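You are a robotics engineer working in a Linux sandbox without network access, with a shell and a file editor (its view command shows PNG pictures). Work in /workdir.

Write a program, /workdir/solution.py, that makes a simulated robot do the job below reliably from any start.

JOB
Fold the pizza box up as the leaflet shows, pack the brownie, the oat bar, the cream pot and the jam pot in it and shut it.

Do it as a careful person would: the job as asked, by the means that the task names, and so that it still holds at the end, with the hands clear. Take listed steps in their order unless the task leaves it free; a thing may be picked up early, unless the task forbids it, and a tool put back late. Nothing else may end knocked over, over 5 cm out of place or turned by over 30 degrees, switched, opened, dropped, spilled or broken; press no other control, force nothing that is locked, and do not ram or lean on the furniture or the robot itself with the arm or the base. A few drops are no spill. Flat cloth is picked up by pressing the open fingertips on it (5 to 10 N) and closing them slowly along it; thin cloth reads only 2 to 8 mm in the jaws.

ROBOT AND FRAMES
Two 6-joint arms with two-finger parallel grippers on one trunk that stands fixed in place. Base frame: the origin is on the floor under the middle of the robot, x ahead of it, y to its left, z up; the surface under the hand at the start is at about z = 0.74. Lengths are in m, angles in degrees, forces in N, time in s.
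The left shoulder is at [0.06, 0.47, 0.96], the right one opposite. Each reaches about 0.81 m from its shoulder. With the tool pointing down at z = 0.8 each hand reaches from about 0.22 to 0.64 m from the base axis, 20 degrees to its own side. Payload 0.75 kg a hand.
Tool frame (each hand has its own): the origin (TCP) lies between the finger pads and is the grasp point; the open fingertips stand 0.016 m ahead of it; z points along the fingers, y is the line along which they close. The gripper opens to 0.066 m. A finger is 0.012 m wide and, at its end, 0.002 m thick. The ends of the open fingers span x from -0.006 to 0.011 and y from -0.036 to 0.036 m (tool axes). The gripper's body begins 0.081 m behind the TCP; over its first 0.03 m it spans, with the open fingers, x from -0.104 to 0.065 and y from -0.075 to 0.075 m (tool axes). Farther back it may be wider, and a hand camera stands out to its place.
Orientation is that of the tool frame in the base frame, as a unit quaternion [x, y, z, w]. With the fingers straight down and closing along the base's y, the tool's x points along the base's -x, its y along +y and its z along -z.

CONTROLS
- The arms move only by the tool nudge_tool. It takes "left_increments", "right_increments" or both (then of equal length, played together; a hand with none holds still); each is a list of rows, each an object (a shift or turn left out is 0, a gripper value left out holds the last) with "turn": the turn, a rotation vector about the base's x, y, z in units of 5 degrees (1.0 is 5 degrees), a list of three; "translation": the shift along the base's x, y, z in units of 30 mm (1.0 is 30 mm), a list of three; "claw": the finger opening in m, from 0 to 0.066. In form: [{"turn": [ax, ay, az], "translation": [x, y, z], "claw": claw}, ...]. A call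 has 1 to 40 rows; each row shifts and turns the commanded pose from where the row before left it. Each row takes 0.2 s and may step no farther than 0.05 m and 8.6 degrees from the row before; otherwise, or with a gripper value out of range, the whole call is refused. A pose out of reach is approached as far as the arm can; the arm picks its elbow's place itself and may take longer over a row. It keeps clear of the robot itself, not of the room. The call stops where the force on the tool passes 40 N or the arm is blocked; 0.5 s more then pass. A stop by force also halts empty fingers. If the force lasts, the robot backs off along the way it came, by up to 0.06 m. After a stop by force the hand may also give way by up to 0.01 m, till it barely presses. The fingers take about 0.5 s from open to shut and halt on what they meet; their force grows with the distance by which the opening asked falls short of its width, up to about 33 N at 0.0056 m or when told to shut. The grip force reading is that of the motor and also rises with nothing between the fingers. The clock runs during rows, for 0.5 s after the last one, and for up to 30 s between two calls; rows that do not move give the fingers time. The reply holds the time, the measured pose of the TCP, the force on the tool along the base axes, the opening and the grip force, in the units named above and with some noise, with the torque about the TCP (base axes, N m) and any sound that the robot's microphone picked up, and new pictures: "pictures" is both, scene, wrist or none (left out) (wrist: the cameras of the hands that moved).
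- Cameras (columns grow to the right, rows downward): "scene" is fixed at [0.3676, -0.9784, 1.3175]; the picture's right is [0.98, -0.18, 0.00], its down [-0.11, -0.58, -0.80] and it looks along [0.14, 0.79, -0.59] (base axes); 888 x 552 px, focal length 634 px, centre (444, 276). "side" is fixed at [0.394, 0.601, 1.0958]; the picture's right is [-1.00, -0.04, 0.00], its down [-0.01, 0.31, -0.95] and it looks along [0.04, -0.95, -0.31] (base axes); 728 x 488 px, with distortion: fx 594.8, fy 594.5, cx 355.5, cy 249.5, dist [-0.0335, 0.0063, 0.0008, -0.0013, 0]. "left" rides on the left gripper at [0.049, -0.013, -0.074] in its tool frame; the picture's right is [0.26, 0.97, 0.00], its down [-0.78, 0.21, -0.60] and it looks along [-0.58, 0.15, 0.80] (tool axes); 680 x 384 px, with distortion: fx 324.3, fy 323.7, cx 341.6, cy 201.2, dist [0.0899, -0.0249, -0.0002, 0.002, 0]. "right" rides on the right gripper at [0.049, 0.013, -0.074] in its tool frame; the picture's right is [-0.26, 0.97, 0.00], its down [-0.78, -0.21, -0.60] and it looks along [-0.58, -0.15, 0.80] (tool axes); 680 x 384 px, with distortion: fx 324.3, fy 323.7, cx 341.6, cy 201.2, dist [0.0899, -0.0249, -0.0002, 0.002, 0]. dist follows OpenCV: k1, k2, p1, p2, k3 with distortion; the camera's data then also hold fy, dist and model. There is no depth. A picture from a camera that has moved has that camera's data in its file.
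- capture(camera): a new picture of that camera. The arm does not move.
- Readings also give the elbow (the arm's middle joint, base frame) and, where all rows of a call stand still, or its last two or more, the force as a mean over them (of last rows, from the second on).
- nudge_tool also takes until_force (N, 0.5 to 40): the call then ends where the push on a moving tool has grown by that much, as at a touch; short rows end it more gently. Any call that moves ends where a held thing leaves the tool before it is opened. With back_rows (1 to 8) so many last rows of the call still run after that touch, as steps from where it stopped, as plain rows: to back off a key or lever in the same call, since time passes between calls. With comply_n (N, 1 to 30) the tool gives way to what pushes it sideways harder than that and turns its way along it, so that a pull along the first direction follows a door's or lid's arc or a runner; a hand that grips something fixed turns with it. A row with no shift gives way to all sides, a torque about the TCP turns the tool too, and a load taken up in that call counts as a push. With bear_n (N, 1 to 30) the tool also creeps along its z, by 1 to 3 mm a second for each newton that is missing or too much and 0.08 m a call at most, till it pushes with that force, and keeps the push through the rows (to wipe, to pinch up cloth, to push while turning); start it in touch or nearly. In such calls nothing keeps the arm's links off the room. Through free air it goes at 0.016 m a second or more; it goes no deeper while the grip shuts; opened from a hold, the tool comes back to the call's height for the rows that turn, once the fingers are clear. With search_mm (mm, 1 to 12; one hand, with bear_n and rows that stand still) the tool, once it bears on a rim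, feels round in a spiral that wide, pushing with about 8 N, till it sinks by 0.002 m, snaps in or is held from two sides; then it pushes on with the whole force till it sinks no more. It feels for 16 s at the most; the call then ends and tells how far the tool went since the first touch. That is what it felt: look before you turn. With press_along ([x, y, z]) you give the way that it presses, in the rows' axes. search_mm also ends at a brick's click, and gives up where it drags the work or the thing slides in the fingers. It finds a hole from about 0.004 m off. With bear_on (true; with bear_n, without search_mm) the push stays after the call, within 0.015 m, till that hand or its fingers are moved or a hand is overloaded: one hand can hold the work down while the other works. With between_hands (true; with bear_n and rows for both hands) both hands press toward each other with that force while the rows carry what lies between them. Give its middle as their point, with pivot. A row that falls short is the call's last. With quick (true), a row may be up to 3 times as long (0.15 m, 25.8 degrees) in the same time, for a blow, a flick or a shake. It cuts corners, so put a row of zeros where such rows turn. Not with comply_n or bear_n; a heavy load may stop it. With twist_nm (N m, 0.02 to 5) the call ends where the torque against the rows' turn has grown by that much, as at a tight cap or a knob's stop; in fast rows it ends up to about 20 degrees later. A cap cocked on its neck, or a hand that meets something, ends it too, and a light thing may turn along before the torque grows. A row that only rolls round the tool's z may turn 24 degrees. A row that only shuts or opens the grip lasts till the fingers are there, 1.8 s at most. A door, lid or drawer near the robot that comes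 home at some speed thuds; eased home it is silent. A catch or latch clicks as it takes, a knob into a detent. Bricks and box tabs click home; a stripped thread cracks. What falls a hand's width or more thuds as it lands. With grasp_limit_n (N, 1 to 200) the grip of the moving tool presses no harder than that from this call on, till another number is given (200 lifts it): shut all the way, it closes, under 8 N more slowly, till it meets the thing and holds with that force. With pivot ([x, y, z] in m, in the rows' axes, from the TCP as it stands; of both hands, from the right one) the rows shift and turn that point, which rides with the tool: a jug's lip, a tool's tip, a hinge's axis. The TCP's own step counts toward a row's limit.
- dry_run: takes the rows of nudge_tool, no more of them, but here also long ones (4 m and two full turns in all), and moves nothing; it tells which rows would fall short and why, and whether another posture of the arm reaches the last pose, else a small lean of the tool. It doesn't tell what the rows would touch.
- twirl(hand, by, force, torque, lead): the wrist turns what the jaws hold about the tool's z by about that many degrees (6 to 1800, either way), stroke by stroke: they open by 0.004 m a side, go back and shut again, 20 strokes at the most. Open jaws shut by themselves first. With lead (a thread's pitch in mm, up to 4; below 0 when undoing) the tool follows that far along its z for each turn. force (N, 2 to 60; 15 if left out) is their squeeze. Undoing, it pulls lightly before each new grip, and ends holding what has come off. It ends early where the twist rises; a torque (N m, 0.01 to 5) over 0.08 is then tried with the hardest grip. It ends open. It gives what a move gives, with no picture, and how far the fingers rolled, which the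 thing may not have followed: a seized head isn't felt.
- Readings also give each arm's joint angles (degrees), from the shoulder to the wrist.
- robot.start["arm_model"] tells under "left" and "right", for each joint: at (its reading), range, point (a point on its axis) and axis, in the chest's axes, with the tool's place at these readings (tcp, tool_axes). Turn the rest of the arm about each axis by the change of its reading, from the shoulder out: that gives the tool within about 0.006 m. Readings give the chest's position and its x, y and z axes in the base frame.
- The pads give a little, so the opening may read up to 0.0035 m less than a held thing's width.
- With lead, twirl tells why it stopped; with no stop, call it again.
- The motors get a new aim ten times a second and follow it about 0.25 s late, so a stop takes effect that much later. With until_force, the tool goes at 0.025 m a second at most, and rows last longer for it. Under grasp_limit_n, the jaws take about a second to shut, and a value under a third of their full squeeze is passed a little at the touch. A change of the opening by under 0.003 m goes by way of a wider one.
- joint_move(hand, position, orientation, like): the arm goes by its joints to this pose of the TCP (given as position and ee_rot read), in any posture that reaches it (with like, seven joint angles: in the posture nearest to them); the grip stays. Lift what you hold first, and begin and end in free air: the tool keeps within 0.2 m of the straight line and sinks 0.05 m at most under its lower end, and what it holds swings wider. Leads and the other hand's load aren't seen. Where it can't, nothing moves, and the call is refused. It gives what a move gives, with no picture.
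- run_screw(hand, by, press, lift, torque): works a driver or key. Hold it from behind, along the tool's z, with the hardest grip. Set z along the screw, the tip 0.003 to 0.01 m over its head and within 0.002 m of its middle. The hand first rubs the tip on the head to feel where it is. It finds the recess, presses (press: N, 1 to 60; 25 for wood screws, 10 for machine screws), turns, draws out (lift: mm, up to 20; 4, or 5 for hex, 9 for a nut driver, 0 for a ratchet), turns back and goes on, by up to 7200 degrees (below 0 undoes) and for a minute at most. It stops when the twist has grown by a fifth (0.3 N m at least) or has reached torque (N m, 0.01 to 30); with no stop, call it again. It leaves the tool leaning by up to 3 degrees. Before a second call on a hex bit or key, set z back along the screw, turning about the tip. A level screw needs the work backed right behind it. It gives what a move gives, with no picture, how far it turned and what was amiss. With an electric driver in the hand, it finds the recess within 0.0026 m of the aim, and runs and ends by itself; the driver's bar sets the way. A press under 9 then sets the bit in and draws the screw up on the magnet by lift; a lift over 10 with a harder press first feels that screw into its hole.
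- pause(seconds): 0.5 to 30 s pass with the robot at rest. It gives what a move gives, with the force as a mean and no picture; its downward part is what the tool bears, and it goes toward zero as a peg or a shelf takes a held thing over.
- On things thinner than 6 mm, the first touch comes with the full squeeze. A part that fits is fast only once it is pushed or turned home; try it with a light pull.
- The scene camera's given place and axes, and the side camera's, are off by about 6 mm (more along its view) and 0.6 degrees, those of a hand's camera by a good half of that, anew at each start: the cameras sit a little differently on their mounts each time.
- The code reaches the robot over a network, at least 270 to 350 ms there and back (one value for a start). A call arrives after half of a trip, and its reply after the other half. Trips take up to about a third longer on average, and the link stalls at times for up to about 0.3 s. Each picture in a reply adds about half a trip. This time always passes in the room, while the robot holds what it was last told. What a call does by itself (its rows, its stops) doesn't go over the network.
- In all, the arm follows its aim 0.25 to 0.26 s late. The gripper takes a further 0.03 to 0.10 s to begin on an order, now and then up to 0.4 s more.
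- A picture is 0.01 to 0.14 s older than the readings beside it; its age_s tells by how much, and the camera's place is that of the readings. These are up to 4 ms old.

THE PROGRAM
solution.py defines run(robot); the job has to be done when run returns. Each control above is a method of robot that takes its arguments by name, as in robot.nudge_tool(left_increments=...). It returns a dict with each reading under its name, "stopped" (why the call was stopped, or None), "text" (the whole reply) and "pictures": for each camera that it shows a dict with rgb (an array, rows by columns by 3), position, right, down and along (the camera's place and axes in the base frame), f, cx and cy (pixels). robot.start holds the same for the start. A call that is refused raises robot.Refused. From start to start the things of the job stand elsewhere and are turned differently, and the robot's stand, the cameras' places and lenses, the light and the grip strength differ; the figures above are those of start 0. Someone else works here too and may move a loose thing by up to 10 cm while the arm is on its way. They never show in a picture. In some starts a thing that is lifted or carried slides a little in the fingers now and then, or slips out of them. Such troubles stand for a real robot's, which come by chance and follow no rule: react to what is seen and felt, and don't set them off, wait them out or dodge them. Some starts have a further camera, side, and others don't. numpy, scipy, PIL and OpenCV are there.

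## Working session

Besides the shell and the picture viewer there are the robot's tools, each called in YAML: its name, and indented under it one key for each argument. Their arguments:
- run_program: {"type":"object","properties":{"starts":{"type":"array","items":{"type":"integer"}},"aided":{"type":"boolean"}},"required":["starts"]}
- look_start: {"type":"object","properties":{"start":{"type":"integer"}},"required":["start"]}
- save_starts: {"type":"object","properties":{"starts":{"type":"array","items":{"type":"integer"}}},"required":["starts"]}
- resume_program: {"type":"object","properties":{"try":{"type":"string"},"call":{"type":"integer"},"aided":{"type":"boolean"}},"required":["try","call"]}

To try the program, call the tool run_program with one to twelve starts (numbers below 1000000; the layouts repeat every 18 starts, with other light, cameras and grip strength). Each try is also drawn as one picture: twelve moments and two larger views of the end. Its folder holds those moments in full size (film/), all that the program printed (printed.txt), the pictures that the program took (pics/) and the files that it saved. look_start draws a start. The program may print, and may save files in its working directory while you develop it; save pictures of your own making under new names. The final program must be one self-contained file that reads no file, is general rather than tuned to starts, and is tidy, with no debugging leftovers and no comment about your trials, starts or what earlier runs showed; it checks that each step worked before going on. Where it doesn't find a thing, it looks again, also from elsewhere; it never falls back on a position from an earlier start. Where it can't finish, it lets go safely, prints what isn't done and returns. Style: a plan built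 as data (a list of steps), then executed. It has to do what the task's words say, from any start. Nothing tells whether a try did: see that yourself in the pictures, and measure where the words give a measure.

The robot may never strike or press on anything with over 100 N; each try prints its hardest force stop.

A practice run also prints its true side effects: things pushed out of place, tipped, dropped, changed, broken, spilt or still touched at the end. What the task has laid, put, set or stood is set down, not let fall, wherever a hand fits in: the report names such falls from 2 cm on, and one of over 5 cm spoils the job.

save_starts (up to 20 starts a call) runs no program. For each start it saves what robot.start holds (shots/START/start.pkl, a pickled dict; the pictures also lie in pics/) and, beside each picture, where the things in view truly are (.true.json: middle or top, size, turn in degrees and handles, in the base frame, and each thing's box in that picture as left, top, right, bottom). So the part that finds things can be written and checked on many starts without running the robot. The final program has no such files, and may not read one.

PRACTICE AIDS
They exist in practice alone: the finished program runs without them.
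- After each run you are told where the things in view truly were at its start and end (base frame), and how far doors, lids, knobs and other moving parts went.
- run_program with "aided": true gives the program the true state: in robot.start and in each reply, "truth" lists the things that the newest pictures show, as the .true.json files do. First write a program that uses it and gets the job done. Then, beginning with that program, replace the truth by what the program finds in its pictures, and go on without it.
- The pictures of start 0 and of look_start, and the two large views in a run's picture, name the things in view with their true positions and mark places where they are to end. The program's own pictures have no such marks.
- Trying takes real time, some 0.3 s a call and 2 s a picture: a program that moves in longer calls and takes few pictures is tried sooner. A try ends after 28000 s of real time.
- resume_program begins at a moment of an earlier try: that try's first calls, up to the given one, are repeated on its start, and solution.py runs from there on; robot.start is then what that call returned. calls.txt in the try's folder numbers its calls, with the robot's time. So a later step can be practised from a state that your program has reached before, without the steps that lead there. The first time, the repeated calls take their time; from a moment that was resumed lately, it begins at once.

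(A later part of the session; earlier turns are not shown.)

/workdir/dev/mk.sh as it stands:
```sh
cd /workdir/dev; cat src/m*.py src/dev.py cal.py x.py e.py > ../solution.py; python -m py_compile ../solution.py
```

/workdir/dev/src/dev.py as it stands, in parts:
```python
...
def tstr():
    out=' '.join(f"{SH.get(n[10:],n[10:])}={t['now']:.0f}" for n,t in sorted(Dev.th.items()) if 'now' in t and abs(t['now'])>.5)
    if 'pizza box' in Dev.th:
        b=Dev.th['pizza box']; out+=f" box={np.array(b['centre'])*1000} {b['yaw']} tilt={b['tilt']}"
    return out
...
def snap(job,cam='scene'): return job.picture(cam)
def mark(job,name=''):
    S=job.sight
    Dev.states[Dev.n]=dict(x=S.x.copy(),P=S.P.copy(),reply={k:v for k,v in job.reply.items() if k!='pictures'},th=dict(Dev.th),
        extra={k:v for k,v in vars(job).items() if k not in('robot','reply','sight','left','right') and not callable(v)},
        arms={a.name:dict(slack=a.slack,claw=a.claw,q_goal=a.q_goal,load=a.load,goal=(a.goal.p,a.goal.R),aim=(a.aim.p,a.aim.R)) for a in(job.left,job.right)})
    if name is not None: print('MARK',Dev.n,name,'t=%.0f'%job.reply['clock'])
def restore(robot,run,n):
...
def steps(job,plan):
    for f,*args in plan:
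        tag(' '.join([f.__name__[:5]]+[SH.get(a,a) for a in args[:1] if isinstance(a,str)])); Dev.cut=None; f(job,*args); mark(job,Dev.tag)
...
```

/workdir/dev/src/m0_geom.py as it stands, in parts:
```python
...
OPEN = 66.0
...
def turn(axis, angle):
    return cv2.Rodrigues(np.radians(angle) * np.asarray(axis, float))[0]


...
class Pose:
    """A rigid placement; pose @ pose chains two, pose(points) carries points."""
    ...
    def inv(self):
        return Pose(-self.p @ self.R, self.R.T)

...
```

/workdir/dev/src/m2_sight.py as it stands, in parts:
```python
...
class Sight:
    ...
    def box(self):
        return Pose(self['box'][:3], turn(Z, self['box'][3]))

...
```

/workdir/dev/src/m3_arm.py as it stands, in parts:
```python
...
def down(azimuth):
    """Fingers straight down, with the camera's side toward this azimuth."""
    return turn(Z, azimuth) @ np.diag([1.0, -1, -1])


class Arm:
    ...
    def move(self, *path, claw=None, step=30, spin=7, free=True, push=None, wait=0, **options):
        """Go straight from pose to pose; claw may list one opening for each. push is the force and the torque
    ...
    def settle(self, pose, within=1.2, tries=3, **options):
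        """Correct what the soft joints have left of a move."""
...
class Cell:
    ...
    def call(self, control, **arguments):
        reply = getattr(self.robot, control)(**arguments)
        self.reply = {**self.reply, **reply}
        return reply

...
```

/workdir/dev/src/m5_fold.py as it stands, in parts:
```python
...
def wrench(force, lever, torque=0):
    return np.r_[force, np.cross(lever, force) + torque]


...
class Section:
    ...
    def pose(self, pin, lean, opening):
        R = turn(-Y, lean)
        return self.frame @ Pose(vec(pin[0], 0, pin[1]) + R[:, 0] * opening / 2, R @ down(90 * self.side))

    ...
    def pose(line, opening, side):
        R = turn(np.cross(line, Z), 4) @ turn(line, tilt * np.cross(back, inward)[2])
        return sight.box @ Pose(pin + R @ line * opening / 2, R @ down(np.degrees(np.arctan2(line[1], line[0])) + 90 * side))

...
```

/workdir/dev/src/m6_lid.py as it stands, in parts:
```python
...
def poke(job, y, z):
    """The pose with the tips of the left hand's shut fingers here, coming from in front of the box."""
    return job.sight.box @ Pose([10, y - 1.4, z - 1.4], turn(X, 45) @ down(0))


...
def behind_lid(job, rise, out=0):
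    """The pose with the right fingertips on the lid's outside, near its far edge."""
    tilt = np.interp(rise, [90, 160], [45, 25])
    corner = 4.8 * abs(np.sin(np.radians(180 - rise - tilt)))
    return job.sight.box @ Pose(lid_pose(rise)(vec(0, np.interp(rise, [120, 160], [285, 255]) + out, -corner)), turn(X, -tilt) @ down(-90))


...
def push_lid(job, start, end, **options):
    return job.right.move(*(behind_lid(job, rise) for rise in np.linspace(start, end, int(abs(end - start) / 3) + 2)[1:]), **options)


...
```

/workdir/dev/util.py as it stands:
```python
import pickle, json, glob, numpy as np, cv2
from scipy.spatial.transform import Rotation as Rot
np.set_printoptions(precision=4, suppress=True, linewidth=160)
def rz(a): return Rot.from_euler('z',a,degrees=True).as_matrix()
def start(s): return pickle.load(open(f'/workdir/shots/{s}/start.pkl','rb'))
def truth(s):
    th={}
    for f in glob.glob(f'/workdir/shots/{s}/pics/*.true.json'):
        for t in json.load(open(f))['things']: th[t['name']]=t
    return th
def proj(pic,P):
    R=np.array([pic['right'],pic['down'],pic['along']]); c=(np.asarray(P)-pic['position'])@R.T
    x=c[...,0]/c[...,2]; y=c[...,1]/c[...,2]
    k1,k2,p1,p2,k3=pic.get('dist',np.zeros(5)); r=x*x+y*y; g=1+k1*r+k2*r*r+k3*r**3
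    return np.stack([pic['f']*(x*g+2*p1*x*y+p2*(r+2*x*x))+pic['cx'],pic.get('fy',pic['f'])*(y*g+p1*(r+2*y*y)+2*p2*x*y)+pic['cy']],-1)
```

```bash
cat /workdir/runs/077_start0/printed.txt | cut -c1-250
```

```text
jam pot tilt 10.0 q6 12.0
  held 41.099999999999994 5.7 [ 2.4 -1.5  2.7]
  down 41.099999999999994 6.5 [1.  0.3 0.1]
  set [-2.  -2.   9.1] -118.0 0 t=1430
jam pot tilt 0.0 q6 -8.0
  held 41.4 2.5 [ 2.  -0.2  2. ]
  down 41.4 2.4 [ 0.7  0.3 -0.2]
  set [-3.5  3.9  9.1] -87.0 0 t=1467
MARK 758 pack t=1472
cream pot tilt 10.0 q6 3.0
  held 42.2 4.0 [-2.3 -1.4  0.8]
  down 41.8 3.6 [2.3 1.  3. ]
  set [-2.   1.   9.1] -118.0 0 t=1501
cream pot tilt 0.0 q6 -8.0
  held 42.2 4.4 [-0.4 -1.7 -0.2]
  down 42.2 5.0 [-1.6  0.7  0.2]
  set [-3.2  3.8  9.1] -176.0 0 t=1541
MARK 801 pack t=1544
MARK 801 packed t=1544
down BW=37 FW=89 IW=86 LBE=89 LFE=90 LW=91 LS=89 lid=70 LF=72 RBE=88 RFE=90 RW=99 RS=90 WT=92 box=[ 409. -209.  741.] -176.0 tilt=0
MARK 813 handover t=1573
touch [-79.5  88.7] [  9.4 -80.6  88.5] BW=88 FW=89 IW=86 LBE=89 LFE=90 LW=91 LS=89 lid=74 LF=72 RBE=88 RFE=90 RW=99 RS=90 WT=92 box=[ 409. -210.  741.] -176.0 tilt=0
off BW=87 FW=89 IW=86 LBE=89 LFE=90 LW=91 LS=89 lid=75 LF=72 RBE=89 RFE=90 RW=99 RS=90 WT=92 box=[ 409. -210.  741.] -176.0 tilt=0
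stop BW=90 FW=89 IW=86 LBE=90 LFE=90 LW=91 LS=89 lid=71 LF=85 RBE=90 RFE=90 RW=99 RS=90 WT=92 box=[ 409. -209.  741.] -176.0 tilt=0
MARK 829 stop t=1594
-77 80.33533016304258 [  9.8 -77.   81.5] BW=90 FW=89 IW=86 LBE=90 LFE=90 LW=91 LS=89 lid=72 LF=104 RBE=90 RFE=90 RW=99 RS=90 WT=92 box=[ 409. -209.  741.] -176.0 tilt=0
-75.5 72 [  9.7 -76.4  69.9] BW=90 FW=89 IW=86 LBE=90 LFE=90 LW=91 LS=89 lid=73 LF=106 RBE=90 RFE=90 RW=99 RS=90 WT=92 box=[ 409. -209.  741.] -176.0 tilt=0
-76 62 [ 10.3 -77.6  61.4] BW=90 FW=89 IW=86 LBE=90 LFE=90 LW=91 LS=89 lid=74 LF=106 RBE=90 RFE=90 RW=99 RS=90 WT=92 box=[ 409. -209.  741.] -176.0 tilt=0
-77.5 50 [  9.3 -79.1  48.3] BW=77 FW=89 IW=86 LBE=89 LFE=90 LW=91 LS=89 lid=51 LF=106 RBE=89 RFE=90 RW=99 RS=90 WT=92 box=[ 408. -199.  741.] -176.0 tilt=0
in BW=51 FW=89 IW=86 LBE=88 LFE=90 LW=91 LS=89 lid=44 LF=72 RBE=88 RFE=90 RW=99 RS=90 WT=92 box=[ 405. -169.  741.] -176.0 tilt=0
MARK 851 tuck_ t=1620
pressed BW=87 FW=89 IW=86 LBE=88 LFE=90 LW=91 LS=90 lid=95 LF=-63 RBE=88 RFE=90 RW=98 RS=90 WT=92 box=[ 407. -168.  741.] -176.0 tilt=0
MARK 857 press t=1634
BW=84 FW=89 IW=86 LBE=88 LFE=90 LW=91 LS=90 lid=73 LF=-6 RBE=88 RFE=90 RW=98 RS=90 WT=92 box=[ 405. -172.  741.] -176.0 tilt=0
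BW=84 FW=89 IW=86 LBE=88 LFE=90 LW=91 LS=90 lid=72 LF=-6 RBE=88 RFE=90 RW=98 RS=90 WT=92 box=[ 405. -172.  741.] -176.0 tilt=0
BW=84 FW=89 IW=86 LBE=88 LFE=90 LW=91 LS=90 lid=72 LF=-6 RBE=88 RFE=90 RW=98 RS=90 WT=92 box=[ 405. -172.  741.] -176.0 tilt=0
END BW=84 FW=89 IW=86 LBE=88 LFE=90 LW=91 LS=90 lid=72 LF=-6 RBE=88 RFE=90 RW=98 RS=90 WT=92 box=[ 405. -172.  741.] -176.0 tilt=0
```

```bash
cd /workdir/dev; python v.py 77 4 440 809-857:s:330,150,600,380 809-857:l
```

```text
(no output)
```

View /workdir/dev/a.png

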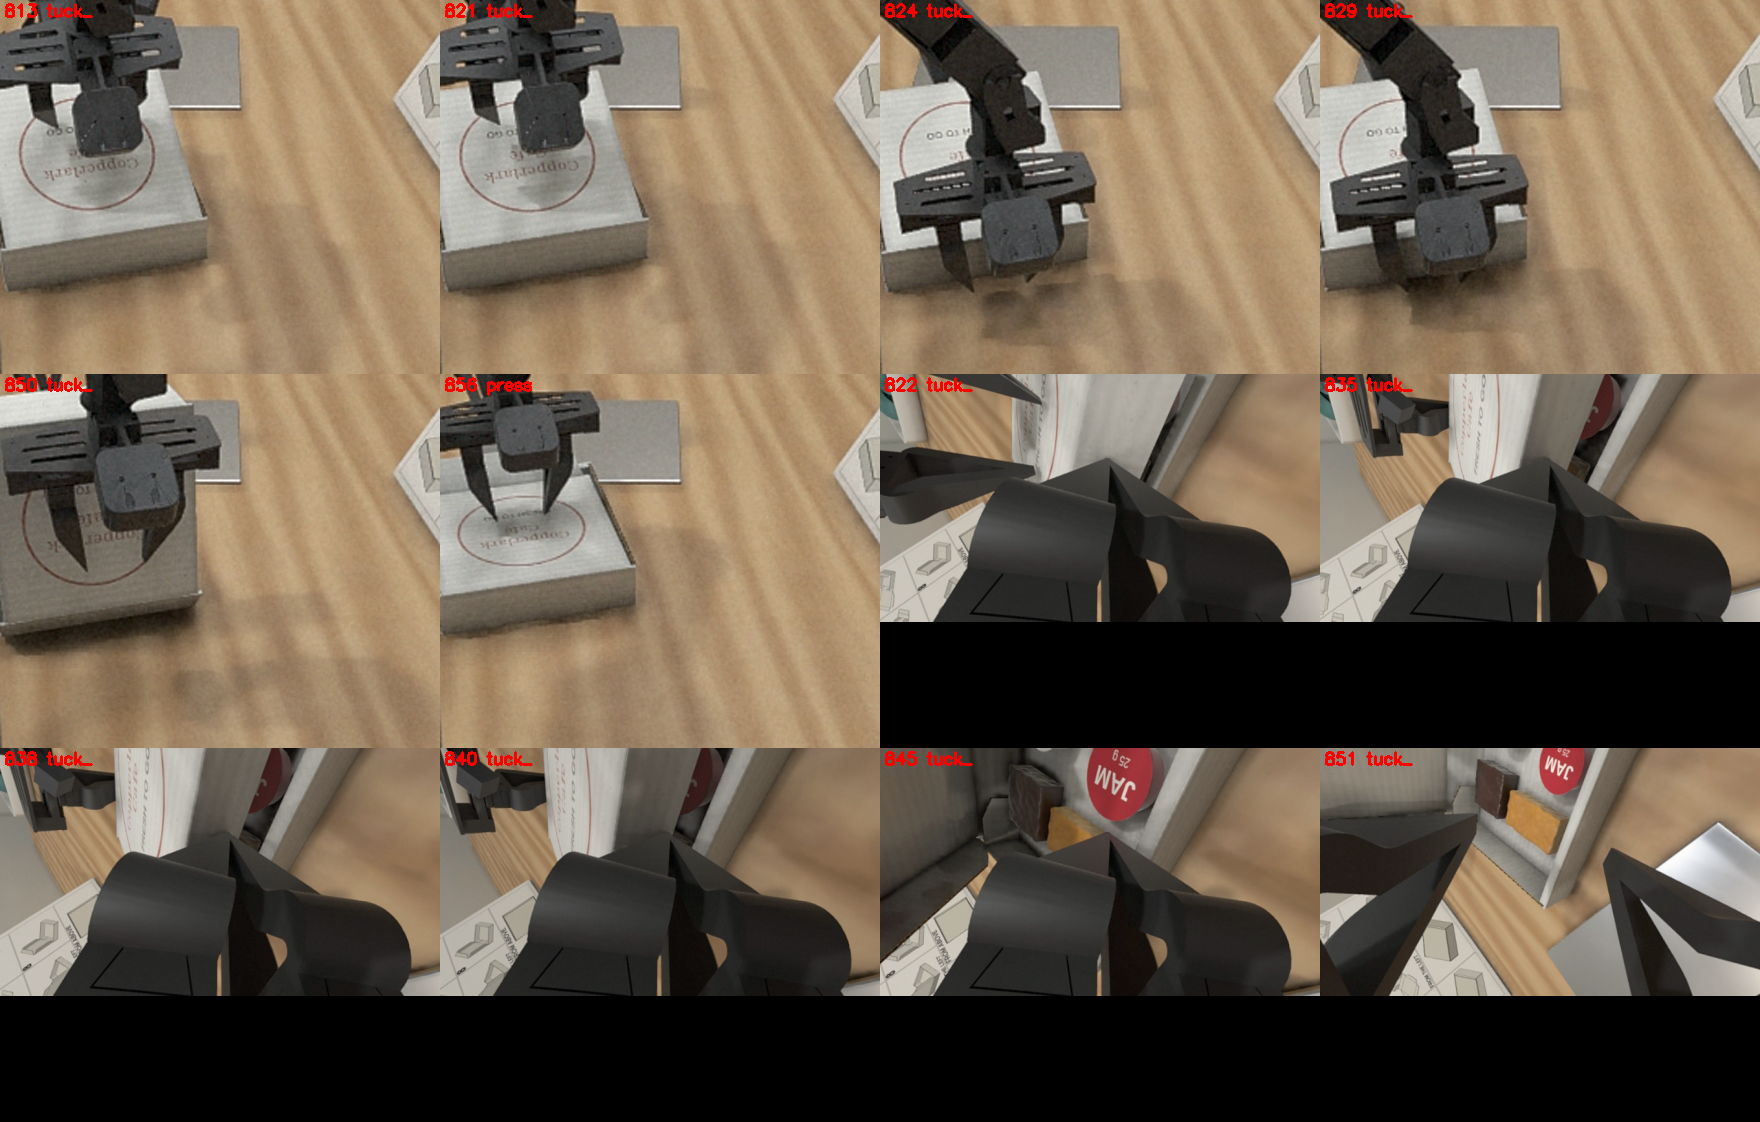

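```bash
cd /workdir/dev; cat > x.py <<'E'


def corner(job, y, z, opening=24):
    """The pose with the left hand's lower fingertip here."""
    return poke(job, y + 1.4 + opening / 8 ** 0.5, z + 1.4 + opening / 8 ** 0.5)


def tuck2(job):
    sight, right, left = job.sight, job.right, job.left

    def stop(back, z):
        return sight.box @ Pose([0, 105.4 + back, z], turn(X, -3) @ down(-90))

    left.move(poke(job, -118, 45), poke(job, -128, 80), corner(job, -115, 105), corner(job, -95, 97), claw=[0, 0, 24, 24], step=12)
    left.settle(corner(job, -92, 95))
    left.move(corner(job, -83, 87), step=4)
    left.settle(corner(job, -83, 87), tries=2)
    snap(job); snap(job, 'left'); print('touch', left.width, sight.box.inv()(left.pose.p), tstr())
    right.move(right.goal + 25 * Z, stop(30, 95), stop(20, 25), stop(16, 6), step=20)
    snap(job); print('off', tstr())
    right.settle(stop(0, 4))
    right.move(stop(0, 0), push=wrench(-18 * Z, 0 * Z), free=False, wait=2)
    snap(job); print('stop', tstr()); mark(job, 'stop')
    for y, z in [(-79, 78), (-77, 68), (-77, 58), (-78, 49.5), (-86, 49.5)]:
        left.move(corner(job, y, z), step=5)
        left.settle(corner(job, y, z), tries=3)
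        snap(job, 'left'); print(y, z, corner(job, y, z).inv()(left.pose.p), left.width, tstr())
    mark(job, 'in')
    right.move(right.goal + 3 * Z, push=np.zeros(6), free=False)
    right.move(stop(15, 20), stop(15, 100), behind_lid(job, 160) + 10 * Z, behind_lid(job, 168), step=20)
    snap(job); print('back on top', tstr())
    push_lid(job, 168, 178)
    right.settle(behind_lid(job, 178))
    snap(job); snap(job, 'left'); print('178', tstr())
    left.move(corner(job, -100, 62), corner(job, -135, 100), corner(job, -150, 130), claw=[24, 24, OPEN], step=15)
    push_lid(job, 178, 182)
    right.settle(behind_lid(job, 182))
    snap(job); snap(job, 'left'); print('182', tstr()); mark(job, 'shut')
    for up in (4, 10, 20, 40, 100):
        right.move(behind_lid(job, 180) + up * Z, step=5, wait=3)
        snap(job); print(up, tstr())
    snap(job, 'left')
E
cat > e.py <<'E'


def main(robot):
    if robot.start['clock']>1:
        job=restore(robot,'077_start0',813); arm=job.right
        steps(job,[(tuck2,)])
        for k in range(3):
            snap(job); print(tstr()); job.call('pause',seconds=10)
        return
E
sh mk.sh
```

```text
(no output)
```

resume_program:
  try: "077_start0"
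  call: 813
  aided: true

```text
start 0: the program ran to its end; ended at 1675 s after 59 calls; force stops 0; side effects: none; picture: runs/078_start0/film.png
truly, at the start (base frame, m): pizza box middle [0.462, -0.25, 0.741], turned 169.0 degrees; brownie middle [0.557, 0.09, 0.757], turned -98.0 degrees; pizza box inside top [0.462, -0.252, 0.743], turned 169.0 degrees; oat bar middle [0.535, 0.0, 0.755], turned -15.0 degrees; cream pot middle [0.449, 0.113, 0.755], turned -102.0 degrees; jam pot middle [0.431, 0.025, 0.755], turned -102.0 degrees; pizza box right side middle [0.356, -0.23, 0.741], turned to 0.0 degrees (shut 90.0, open 0.0); pizza box right front ear middle [0.378, -0.116, 0.741], turned to -0.0 degrees (shut 90.0, open 0.0); pizza box front wall middle [0.484, -0.139, 0.741], turned to -0.0 degrees (shut 90.0, open 0.0); pizza box wall top middle [0.488, -0.114, 0.741], turned to 0.0 degrees (shut 90.0, open 0.0); pizza box right back ear middle [0.335, -0.34, 0.741], turned to 0.0 degrees (shut 90.0, open 0.0); pizza box back wall middle [0.441, -0.361, 0.741], turned to -0.0 degrees (shut 90.0, open 0.0); pizza box inner wall middle [0.493, -0.09, 0.741], turned to 0.0 degrees (shut 90.0, open 0.0); snack tray middle [0.494, 0.057, 0.742], turned -102.0 degrees; pizza box left side middle [0.569, -0.27, 0.741], turned to 0.0 degrees (shut 90.0, open 0.0); pizza box left front ear middle [0.59, -0.157, 0.741], turned to -0.0 degrees (shut 90.0, open 0.0)
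truly, at the end (base frame, m): pizza box middle [0.408, -0.204, 0.741], turned -176.0 degrees; brownie middle [0.435, -0.247, 0.755], turned -87.0 degrees; pizza box inside top [0.408, -0.206, 0.743], turned -176.0 degrees; oat bar middle [0.436, -0.176, 0.753], turned -86.0 degrees; cream pot middle [0.365, -0.237, 0.753], turned -176.0 degrees; jam pot middle [0.375, -0.161, 0.753], turned -87.0 degrees; pizza box wall top middle [0.402, -0.116, 0.784], turned to 92.5 degrees (shut 90.0, open 0.0); pizza box lid middle [0.408, -0.211, 0.781], turned to 94.6 degrees (shut 90.0, open 0.0); pizza box front wall middle [0.402, -0.113, 0.763], turned to 89.3 degrees (shut 90.0, open 0.0); pizza box inner wall middle [0.402, -0.12, 0.763], turned to 86.5 degrees (shut 90.0, open 0.0); pizza box lid flap middle [0.402, -0.124, 0.761], turned to 85.1 degrees (shut 90.0, open 0.0); pizza box left lid wing middle [0.49, -0.203, 0.764], turned to 90.8 degrees (shut 90.0, open 0.0); pizza box left side middle [0.494, -0.198, 0.763], turned to 89.5 degrees (shut 90.0, open 0.0); pizza box right lid wing middle [0.329, -0.214, 0.765], turned to 98.5 degrees (shut 90.0, open 0.0); pizza box right side middle [0.322, -0.21, 0.763], turned to 89.8 degrees (shut 90.0, open 0.0); pizza box back wall middle [0.414, -0.297, 0.763], turned to 87.6 degrees (shut 90.0, open 0.0)
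truly, parts that move: pizza box right side turns from 90 (shut) to 0 (open) degrees: 0 at the start, 0 to 89.9 on the way, 89.8 at the end; pizza box right front ear turns from 90 (shut) to 0 (open) degrees: -0 at the start, -0 to 89.5 on the way, 89.5 at the end; pizza box front wall turns from 90 (shut) to 0 (open) degrees: -0 at the start, -0 to 89.3 on the way, 89.3 at the end; pizza box wall top turns from 90 (shut) to 0 (open) degrees: 0 at the start, 0 to 92.6 on the way, 92.5 at the end; pizza box right back ear turns from 90 (shut) to 0 (open) degrees: 0 at the start, 0 to 90 on the way, 89.3 at the end; pizza box back wall turns from 90 (shut) to 0 (open) degrees: -0 at the start, -0 to 90.5 on the way, 87.6 at the end; pizza box inner wall turns from 90 (shut) to 0 (open) degrees: 0 at the start, 0 to 86.5 on the way, 86.5 at the end; pizza box left side turns from 90 (shut) to 0 (open) degrees: 0 at the start, 0 to 89.5 on the way, 89.5 at the end
RW=99 RS=90 WT=92 box=[ 409. -209.  741.] -176.0 tilt=0
MARK 824 stop t=1589
-79 78 [-0.6  1.   0.4] 24.1 BW=90 FW=89 IW=86 LBE=90 LFE=90 LW=91 LS=89 lid=72 LF=92 RBE=90 RFE=90 RW=99 RS=90 WT=92 box=[ 409. -209.  741.] -176.0 tilt=0
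-77 68 [ 0.8 -0.9 -0.1] 24.1 BW=90 FW=89 IW=86 LBE=90 LFE=90 LW=91 LS=89 lid=75 LF=105 RBE=90 RFE=90 RW=99 RS=90 WT=92 box=[ 408. -209.  741.] -176.0 tilt=0
-77 58 [0.2 0.3 0.9] 24.400000000000002 BW=90 FW=89 IW=86 LBE=90 LFE=90 LW=91 LS=89 lid=79 LF=108 RBE=90 RFE=90 RW=99 RS=90 WT=92 box=[ 409. -209.  741.] -176.0 tilt=0
-78 49.5 [-0.2  0.3  0.4] 24.1 BW=90 FW=89 IW=86 LBE=90 LFE=90 LW=91 LS=89 lid=82 LF=106 RBE=90 RFE=90 RW=99 RS=90 WT=92 box=[ 409. -209.  741.] -176.0 tilt=0
-86 49.5 [-1.4 -0.4 -0.6] 23.7 BW=86 FW=89 IW=86 LBE=89 LFE=90 LW=91 LS=89 lid=87 LF=90 RBE=89 RFE=90 RW=99 RS=90 WT=92 box=[ 408. -204.  741.] -176.0 tilt=0
MARK 844 in t=1611
back on top BW=86 FW=89 IW=86 LBE=89 LFE=90 LW=91 LS=89 lid=87 LF=90 RBE=89 RFE=90 RW=99 RS=90 WT=92 box=[ 408. -204.  741.] -176.0 tilt=0
178 BW=86 FW=89 IW=86 LBE=89 LFE=90 LW=91 LS=89 lid=92 LF=88 RBE=89 RFE=90 RW=99 RS=90 WT=92 box=[ 408. -204.  741.] -176.0 tilt=0
182 BW=86 FW=89 IW=86 LBE=89 LFE=90 LW=91 LS=90 lid=95 LF=85 RBE=89 RFE=90 RW=99 RS=90 WT=92 box=[ 408. -204.  741.] -176.0 tilt=0
MARK 855 shut t=1625
4 BW=86 FW=89 IW=86 LBE=89 LFE=90 LW=91 LS=90 lid=95 LF=85 RBE=89 RFE=90 RW=98 RS=90 WT=92 box=[ 408. -204.  741.] -176.0 tilt=0
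10 BW=86 FW=89 IW=86 LBE=89 LFE=90 LW=91 LS=90 lid=95 LF=85 RBE=89 RFE=90 RW=98 RS=90 WT=92 box=[ 408. -204.  741.] -176.0 tilt=0
20 BW=86 FW=89 IW=86 LBE=89 LFE=90 LW=91 LS=90 lid=95 LF=85 RBE=89 RFE=90 RW=98 RS=90 WT=92 box=[ 408. -204.  741.] -176.0 tilt=0
40 BW=86 FW=89 IW=86 LBE=89 LFE=90 LW=91 LS=90 lid=95 LF=85 RBE=89 RFE=90 RW=98 RS=90 WT=92 box=[ 408. -204.  741.] -176.0 tilt=0
100 BW=86 FW=89 IW=86 LBE=89 LFE=90 LW=91 LS=90 lid=95 LF=85 RBE=89 RFE=90 RW=98 RS=90 WT=92 box=[ 408. -204.  741.] -176.0 tilt=0
MARK 866 tuck2 t=1640
BW=86 FW=89 IW=86 LBE=89 LFE=90 LW=91 LS=90 lid=95 LF=85 RBE=89 RFE=90 RW=98 RS=90 WT=92 box=[ 408. -204.  741.] -176.0 tilt=0
BW=86 FW=89 IW=86 LBE=89 LFE=90 LW=91 LS=90 lid=95 LF=85 RBE=89 RFE=90 RW=98 RS=90 WT=92 box=[ 408. -204.  741.] -176.0 tilt=0
BW=86 FW=89 IW=86 LBE=89 LFE=90 LW=91 LS=90 lid=95 LF=85 RBE=89 RFE=90 RW=98 RS=90 WT=92 box=[ 408. -204.  741.] -176.0 tilt=0
END BW=86 FW=89 IW=86 LBE=89 LFE=90 LW=91 LS=90 lid=95 LF=85 RBE=89 RFE=90 RW=98 RS=90 WT=92 box=[ 408. -204.  741.] -176.0 tilt=0
```

```bash
cat /workdir/runs/078_start0/printed.txt | cut -c1-250 | sed 's/LBE=.. LFE=90//; s/RBE=.. RFE=90//; s/FW=89 IW=86//'
```

```text
touch 24.1 [  9.7 -74.7  96.5] BW=37   LW=91 LS=89 lid=70 LF=75  RW=99 RS=90 WT=92 box=[ 409. -209.  741.] -176.0 tilt=0
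off BW=89   LW=91 LS=89 lid=71 LF=75  RW=99 RS=90 WT=92 box=[ 409. -209.  741.] -176.0 tilt=0
stop BW=90   LW=91 LS=89 lid=69 LF=79  RW=99 RS=90 WT=92 box=[ 409. -209.  741.] -176.0 tilt=0
MARK 824 stop t=1589
-79 78 [-0.6  1.   0.4] 24.1 BW=90   LW=91 LS=89 lid=72 LF=92  RW=99 RS=90 WT=92 box=[ 409. -209.  741.] -176.0 tilt=0
-77 68 [ 0.8 -0.9 -0.1] 24.1 BW=90   LW=91 LS=89 lid=75 LF=105  RW=99 RS=90 WT=92 box=[ 408. -209.  741.] -176.0 tilt=0
-77 58 [0.2 0.3 0.9] 24.400000000000002 BW=90   LW=91 LS=89 lid=79 LF=108  RW=99 RS=90 WT=92 box=[ 409. -209.  741.] -176.0 tilt=0
-78 49.5 [-0.2  0.3  0.4] 24.1 BW=90   LW=91 LS=89 lid=82 LF=106  RW=99 RS=90 WT=92 box=[ 409. -209.  741.] -176.0 tilt=0
-86 49.5 [-1.4 -0.4 -0.6] 23.7 BW=86   LW=91 LS=89 lid=87 LF=90  RW=99 RS=90 WT=92 box=[ 408. -204.  741.] -176.0 tilt=0
MARK 844 in t=1611
back on top BW=86   LW=91 LS=89 lid=87 LF=90  RW=99 RS=90 WT=92 box=[ 408. -204.  741.] -176.0 tilt=0
178 BW=86   LW=91 LS=89 lid=92 LF=88  RW=99 RS=90 WT=92 box=[ 408. -204.  741.] -176.0 tilt=0
182 BW=86   LW=91 LS=90 lid=95 LF=85  RW=99 RS=90 WT=92 box=[ 408. -204.  741.] -176.0 tilt=0
MARK 855 shut t=1625
4 BW=86   LW=91 LS=90 lid=95 LF=85  RW=98 RS=90 WT=92 box=[ 408. -204.  741.] -176.0 tilt=0
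10 BW=86   LW=91 LS=90 lid=95 LF=85  RW=98 RS=90 WT=92 box=[ 408. -204.  741.] -176.0 tilt=0
20 BW=86   LW=91 LS=90 lid=95 LF=85  RW=98 RS=90 WT=92 box=[ 408. -204.  741.] -176.0 tilt=0
40 BW=86   LW=91 LS=90 lid=95 LF=85  RW=98 RS=90 WT=92 box=[ 408. -204.  741.] -176.0 tilt=0
100 BW=86   LW=91 LS=90 lid=95 LF=85  RW=98 RS=90 WT=92 box=[ 408. -204.  741.] -176.0 tilt=0
MARK 866 tuck2 t=1640
BW=86   LW=91 LS=90 lid=95 LF=85  RW=98 RS=90 WT=92 box=[ 408. -204.  741.] -176.0 tilt=0
BW=86   LW=91 LS=90 lid=95 LF=85  RW=98 RS=90 WT=92 box=[ 408. -204.  741.] -176.0 tilt=0
BW=86   LW=91 LS=90 lid=95 LF=85  RW=98 RS=90 WT=92 box=[ 408. -204.  741.] -176.0 tilt=0
END BW=86   LW=91 LS=90 lid=95 LF=85  RW=98 RS=90 WT=92 box=[ 408. -204.  741.] -176.0 tilt=0
```

View /workdir/runs/078_start0/film.png

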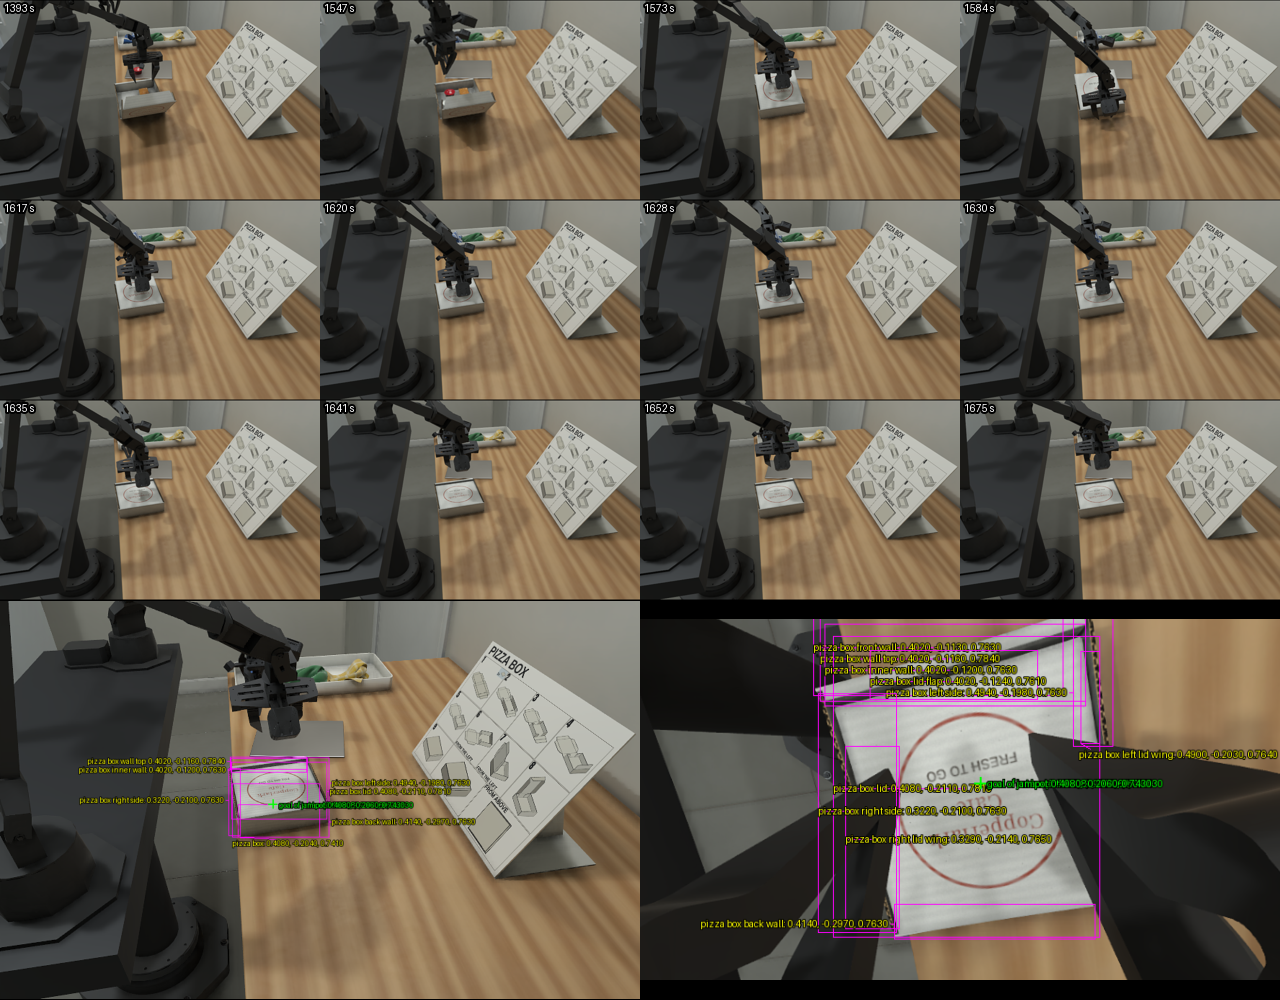

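```bash
cd /workdir/dev; cat /workdir/runs/068_start0/printed.txt | cut -c1-260 | head -40; ls /workdir/runs | tail -22 | tr '\n' ' '; grep -c . /workdir/runs/06[5-7]*/printed.txt
```

```text
  see 391 roll_  WT=61/49 IW=0/7 RFE=79/87 LFE=73/85 box=[ 436. -293.  169.] e=[-0.2  1.6] t=749
404 roll_ r in[-26.8  16.6] out[ 1.3 16.8] F=[ 3. -3.  1.] slid=-2 q4=-1,52 w=28.1 g=2 stopped in row 3 (right hand): the held thing left the tool; the commanded pose   
407 roll_ r in[-17.8  15.1] out[ 2.2 15.2] F=[-10.   7.  12.] slid=-0 q4=-2,53 w=20.0 g=31   FW=88.5 WT=94.0 IW=65.1
408 roll_ r in[-16.3  15.1] out[ 3.3 15.2] F=[-10.   6.  12.] slid=1 q4=-2,53 w=19.6 g=31   FW=88.6 WT=92.3 IW=67.5
409 roll_ r in[-14.7  15.1] out[ 4.5 15.1] F=[-10.   6.  13.] slid=2 q4=-2,53 w=19.2 g=29   FW=88.5 WT=90.7 IW=70.0
410 roll_ r in[-14.5  14.9] out[ 4.7 15. ] F=[-3.  0. 30.] slid=3 q4=-2,53 w=19.2 g=28   FW=88.5 WT=89.7 IW=71.5
411 roll_ r in[-14.3  14.9] out[ 4.6 15. ] F=[-1.  2.  4.] slid=3 q4=-2,53 w=18.9 g=28 stopped in row 4 (right hand): the force on the tool passed its limit at 42 N (t  FW=88.5 WT=88.0 IW=74.0
412 roll_ r in[-13.4  14.8] out[ 4.7 14.9] F=[ 2. -6. 36.] slid=3 q4=-2,53 w=18.1 g=26   FW=88.5 WT=86.0 IW=77.0
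413 roll_ r in[-11.7   8.6] out[-0.  10.3] F=[ 6. -6. 17.] slid=-3 q4=7,44 w=11.8 g=14   FW=90.6 WT=68.8 IW=108.3
414 roll_ r in[-7.4  7.6] out[1.1 7.6] F=[-1.  1.  1.] slid=-1 q4=-2,53 w=8.5 g=16  heard: click, click FW=89.6 WT=80.4 IW=100.1
415 roll_ r in[-31.2   8.8] out[24.3  8.5] F=[-6.  5.  1.] slid=-1 q4=-2,53 w=55.5 g=0   FW=89.4 WT=80.3 IW=98.6
  see 418 roll_  RS=90/90 LS=89/90 box=[ 435. -294.  168.] e=[-0.6 -0.1] t=794
MARK 418 roll_ t=794
MARK 418 set_s t=794
  see 429 keep_  RS=90/90 box=[ 427. -351.  198.] e=[0.1 0.4] t=816
MARK 429 keep_ t=816
440 fold RW r in[-17.    3.2] out[37.4  1.4] F=[ 4.  2. 26.] slid=1 q4=1,36 w=54.4 g=9   RW=0.2
444 fold RW r in[-17.5   3.1] out[36.9  1.3] F=[14. -2. 27.] slid=1 q4=1,36 w=54.4 g=9   RW=1.9
445 fold RW r in[-17.7   3.3] out[34.8 12.9] F=[14. -3. 26.] slid=1 q4=-9,52 w=53.3 g=7   RW=21.3
446 fold RW r in[-17.5   4. ] out[29.3 23.4] F=[15. -3. 27.] slid=1 q4=-14,67 w=50.7 g=5   RW=40.7
447 fold RW r in[-18.    4.6] out[17.9 32.5] F=[15. -3. 29.] slid=1 q4=-19,87 w=45.5 g=2   RW=64.1
448 fold RW r in[-18.1   4.7] out[16.6 33.2] F=[16. -4. 31.] slid=1 q4=-19,88 w=44.8 g=4   RW=66.5
450 fold RW r in[-19.4   4.9] out[22.6 39.4] F=[-7.  4. 19.] slid=0 q4=-19,88 w=54.4 g=0   RW=36.2
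  see 453 fold RW  RW=35/36 box=[ 427. -350.  197.] e=[0.  0.6] t=862
458 fold RW r in[-32.2   3.6] out[23.3 12.1] F=[ 6.  1. 21.] slid=-0 q4=-9,51 w=56.2 g=6   RW=55.0
459 fold RW r in[-32.1   4.3] out[14.2 22.2] F=[ 7. -0. 22.] slid=-0 q4=-14,67 w=49.6 g=3   RW=76.6
460 fold RW r in[-32.4   4.7] out[-0.3 28.5] F=[ 8.  0. 24.] slid=-0 q4=-18,87 w=40.0 g=0   RW=103.5
461 fold RW r in[-29.5   4.2] out[-21.6   8.9] F=[-2.  3. 29.] slid=-0 q4=-16,80 w=9.2 g=16   RW=164.9
463 fold RW r in[-29.9   5. ] out[-20.9  12.1] F=[-5.  2.  8.] slid=-0 q4=-18,90 w=11.5 g=0 stopped in row 3 (right hand): the held thing left the tool; the commanded pose   
464 fold RW r in[-31.    4.9] out[ 8.5 36.1] F=[-6.  3. 18.] slid=-2 q4=-19,89 w=50.3 g=0   RW=99.0
  see 467 fold RW  RW=97/99 box=[ 429. -349.  197.] e=[-0.2 -0.2] t=898
MARK 467 fold RW t=898
  see 490 fold LW  LW=37/39 box=[ 427. -349.  197.] e=[0.1 0.6] t=937
  see 505 fold LW  LW=101/103 box=[ 426. -348.  197.] e=[-0.4  0. ] t=974
MARK 505 fold LW t=974
  see 529 fold LF  LF=31/31 box=[ 423. -342.  197.] e=[0.5 1. ] t=1016
  see 543 fold LF  LF=107/103 box=[ 424. -344.  196.] e=[0.7 0.5] t=1053
MARK 543 fold LF t=1053
END FW=89 IW=99 LBE=78 LFE=90 LW=103 LS=90 LF=103 RBE=74 RFE=90 RW=99 RS=90 WT=80 box=[ 423. -344.  742.] -164.0 tilt=0
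057_start0 058_start0 059_start0 060_start0 061_start0 062_start0 063_start0 064_start0 065_start0 066_start0 067_start0 068_start0 069_start0 070_start0 071_start0 072_start0 073_start0 074_start0 075_start0 076_start0 077_start0 078_start0 /workdir/runs/065_start0/printed.txt:30
/workdir/runs/066_start0/printed.txt:22
/workdir/runs/067_start0/printed.txt:8
```

```bash
cd /workdir/dev; cat /workdir/runs/067_start0/printed.txt | cut -c1-260 | tail -32;  cat /workdir/runs/064_start0/printed.txt | cut -c1-200 | grep -v "^[0-9]" | tail -50
```

```text
412  r in[-6.7 13.1] out[ 1.8 13.1] F=[ 4. -5. 15.] slid=0 q4=-2,53 w=8.5 g=18   FW=89.9 WT=72.1 IW=108.1 RFE=89.6
413  r in[-7.  10.7] out[ 1.5 10.8] F=[ 7. -8. 23.] slid=0 q4=-2,52 w=8.5 g=18  heard: click, click FW=90.4 WT=80.3 IW=100.3 RFE=89.8
414  r in[-7.2  8.6] out[1.3 8.7] F=[ 6. -4. 24.] slid=-1 q4=-2,51 w=8.5 g=19   FW=90.4 WT=80.3 IW=100.2 RFE=89.9
415  r in[-9.8  3.7] out[-0.9  4.9] F=[11. -9. 15.] slid=-3 q4=7,44 w=8.9 g=33   FW=90.6 WT=80.7 IW=99.9 RFE=89.9
416  r in[-8.4  7.4] out[-0.3  7.4] F=[-5.  5.  1.] slid=-2 q4=-1,53 w=8.1 g=32   FW=89.6 WT=80.6 IW=100.0 RFE=89.6
417  r in[-14.6   7.5] out[5.8 7.5] F=[ 1. -1.  0.] slid=-2 q4=-1,53 w=20.4 g=0   FW=89.4 WT=80.3 IW=98.6 RFE=89.6
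FW=89 IW=99 LBE=78 LFE=90 LS=90 RBE=74 RFE=90 RS=90 WT=80 box=[ 434. -296.  742.] 168.0 tilt=0
END FW=89 IW=99 LBE=78 LFE=90 LS=90 RBE=74 RFE=90 RS=90 WT=80 box=[ 434. -296.  742.] 168.0 tilt=0
  see 298 fold WT  WT=21/18 box=[ 414. -269.  172.] e=[-0.2  0.1] t=579
  see 311 fold WT  WT=61/54 IW=0/7 box=[ 410. -287.  173.] e=[0.1 0.4] t=604
MARK 311 fold WT t=604
  see 314 fold FW  WT=61/54 IW=0/7 box=[ 410. -287.  173.] e=[-0.2  0.2] t=610
  see 324 fold FW  WT=61/54 IW=0/7 RS=86/87 box=[ 440. -274.  170.] e=[-0.2  0.3] t=626
  see 327 fold FW  WT=61/54 IW=0/7 box=[ 439. -273.  170.] e=[-0.6  0.6] t=632
  see 340 fold FW  FW=24/24 WT=61/55 IW=0/8 RS=84/84 LS=76/77 box=[ 436. -289.  169.] e=[-0.4  0.1] t=655
  see 355 fold FW  FW=50/51 WT=61/52 IW=0/7 RS=82/82 LS=79/79 LFE=73/78 box=[ 434. -292.  169.] e=[-0.3 -0.1] t=684
  see 368 fold FW  FW=52/55 WT=61/49 IW=0/7 RS=78/78 RFE=79/83 LS=74/74 box=[ 432. -296.  169.] e=[-1.3 -0.8] t=706
MARK 368 fold FW t=706
  see 371 strai RS  WT=61/49 IW=0/7 RFE=79/83 box=[ 432. -295.  169.] e=[-1.  -0.4] t=712
  see 378 strai RS  WT=61/49 IW=0/7 RS=90/90 RFE=79/88 box=[ 435. -295.  168.] e=[-0.2 -0.2] t=725
MARK 378 strai RS t=725
  see 381 strai LS  WT=61/49 IW=0/7 RFE=79/88 box=[ 435. -295.  168.] e=[-0.1 -0.2] t=730
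  see 388 strai LS  WT=61/49 IW=0/7 RFE=79/87 LS=87/88 LFE=73/85 box=[ 436. -295.  169.] e=[-0.3  0.3] t=744
MARK 388 strai LS t=744
  see 391 roll_  WT=61/49 IW=0/7 RFE=79/87 LFE=73/85 box=[ 436. -294.  169.] e=[-0.1  1.2] t=750
want [ 4.2 68.7]
want [-7.2 66.3]
want [-19.8  61.7]
want [-31.7  50.8]
want [-37.5  46.6]
want [-42.8  45.1]
MARK 399 swept t=765
want [-39.6  35.1] 49.083194080137574
want [-36.1  27.5] 37.573230071774304
want [-30.7  21.1] 30.218270174647728
want [-23.9  16.2] 23.383246056257345
want [-16.   13.3] 15.533953314860078
MARK 405 squeezed t=776
FW=47 IW=8 LBE=78 LFE=83 LS=86 RBE=75 RFE=86 RS=89 WT=55 box=[ 423. -367.  742.] 168.0 tilt=0
MARK 409 roll_ t=781
END FW=47 IW=8 LBE=78 LFE=83 LS=86 RBE=75 RFE=86 RS=89 WT=55 box=[ 423. -367.  742.] 168.0 tilt=0
```

```bash
cd /workdir/dev; python v.py 76 4 480 633-713:l 633-713:r; cp a.png b.png; python v.py 77 4 480 714-801:l 714-801:r; python - <<'E'
import cv2,numpy as np
a,b=cv2.imread('b.png'),cv2.imread('a.png'); cv2.imwrite('a.png',np.vstack([a,b]))
E
```

```text
(no output)
```

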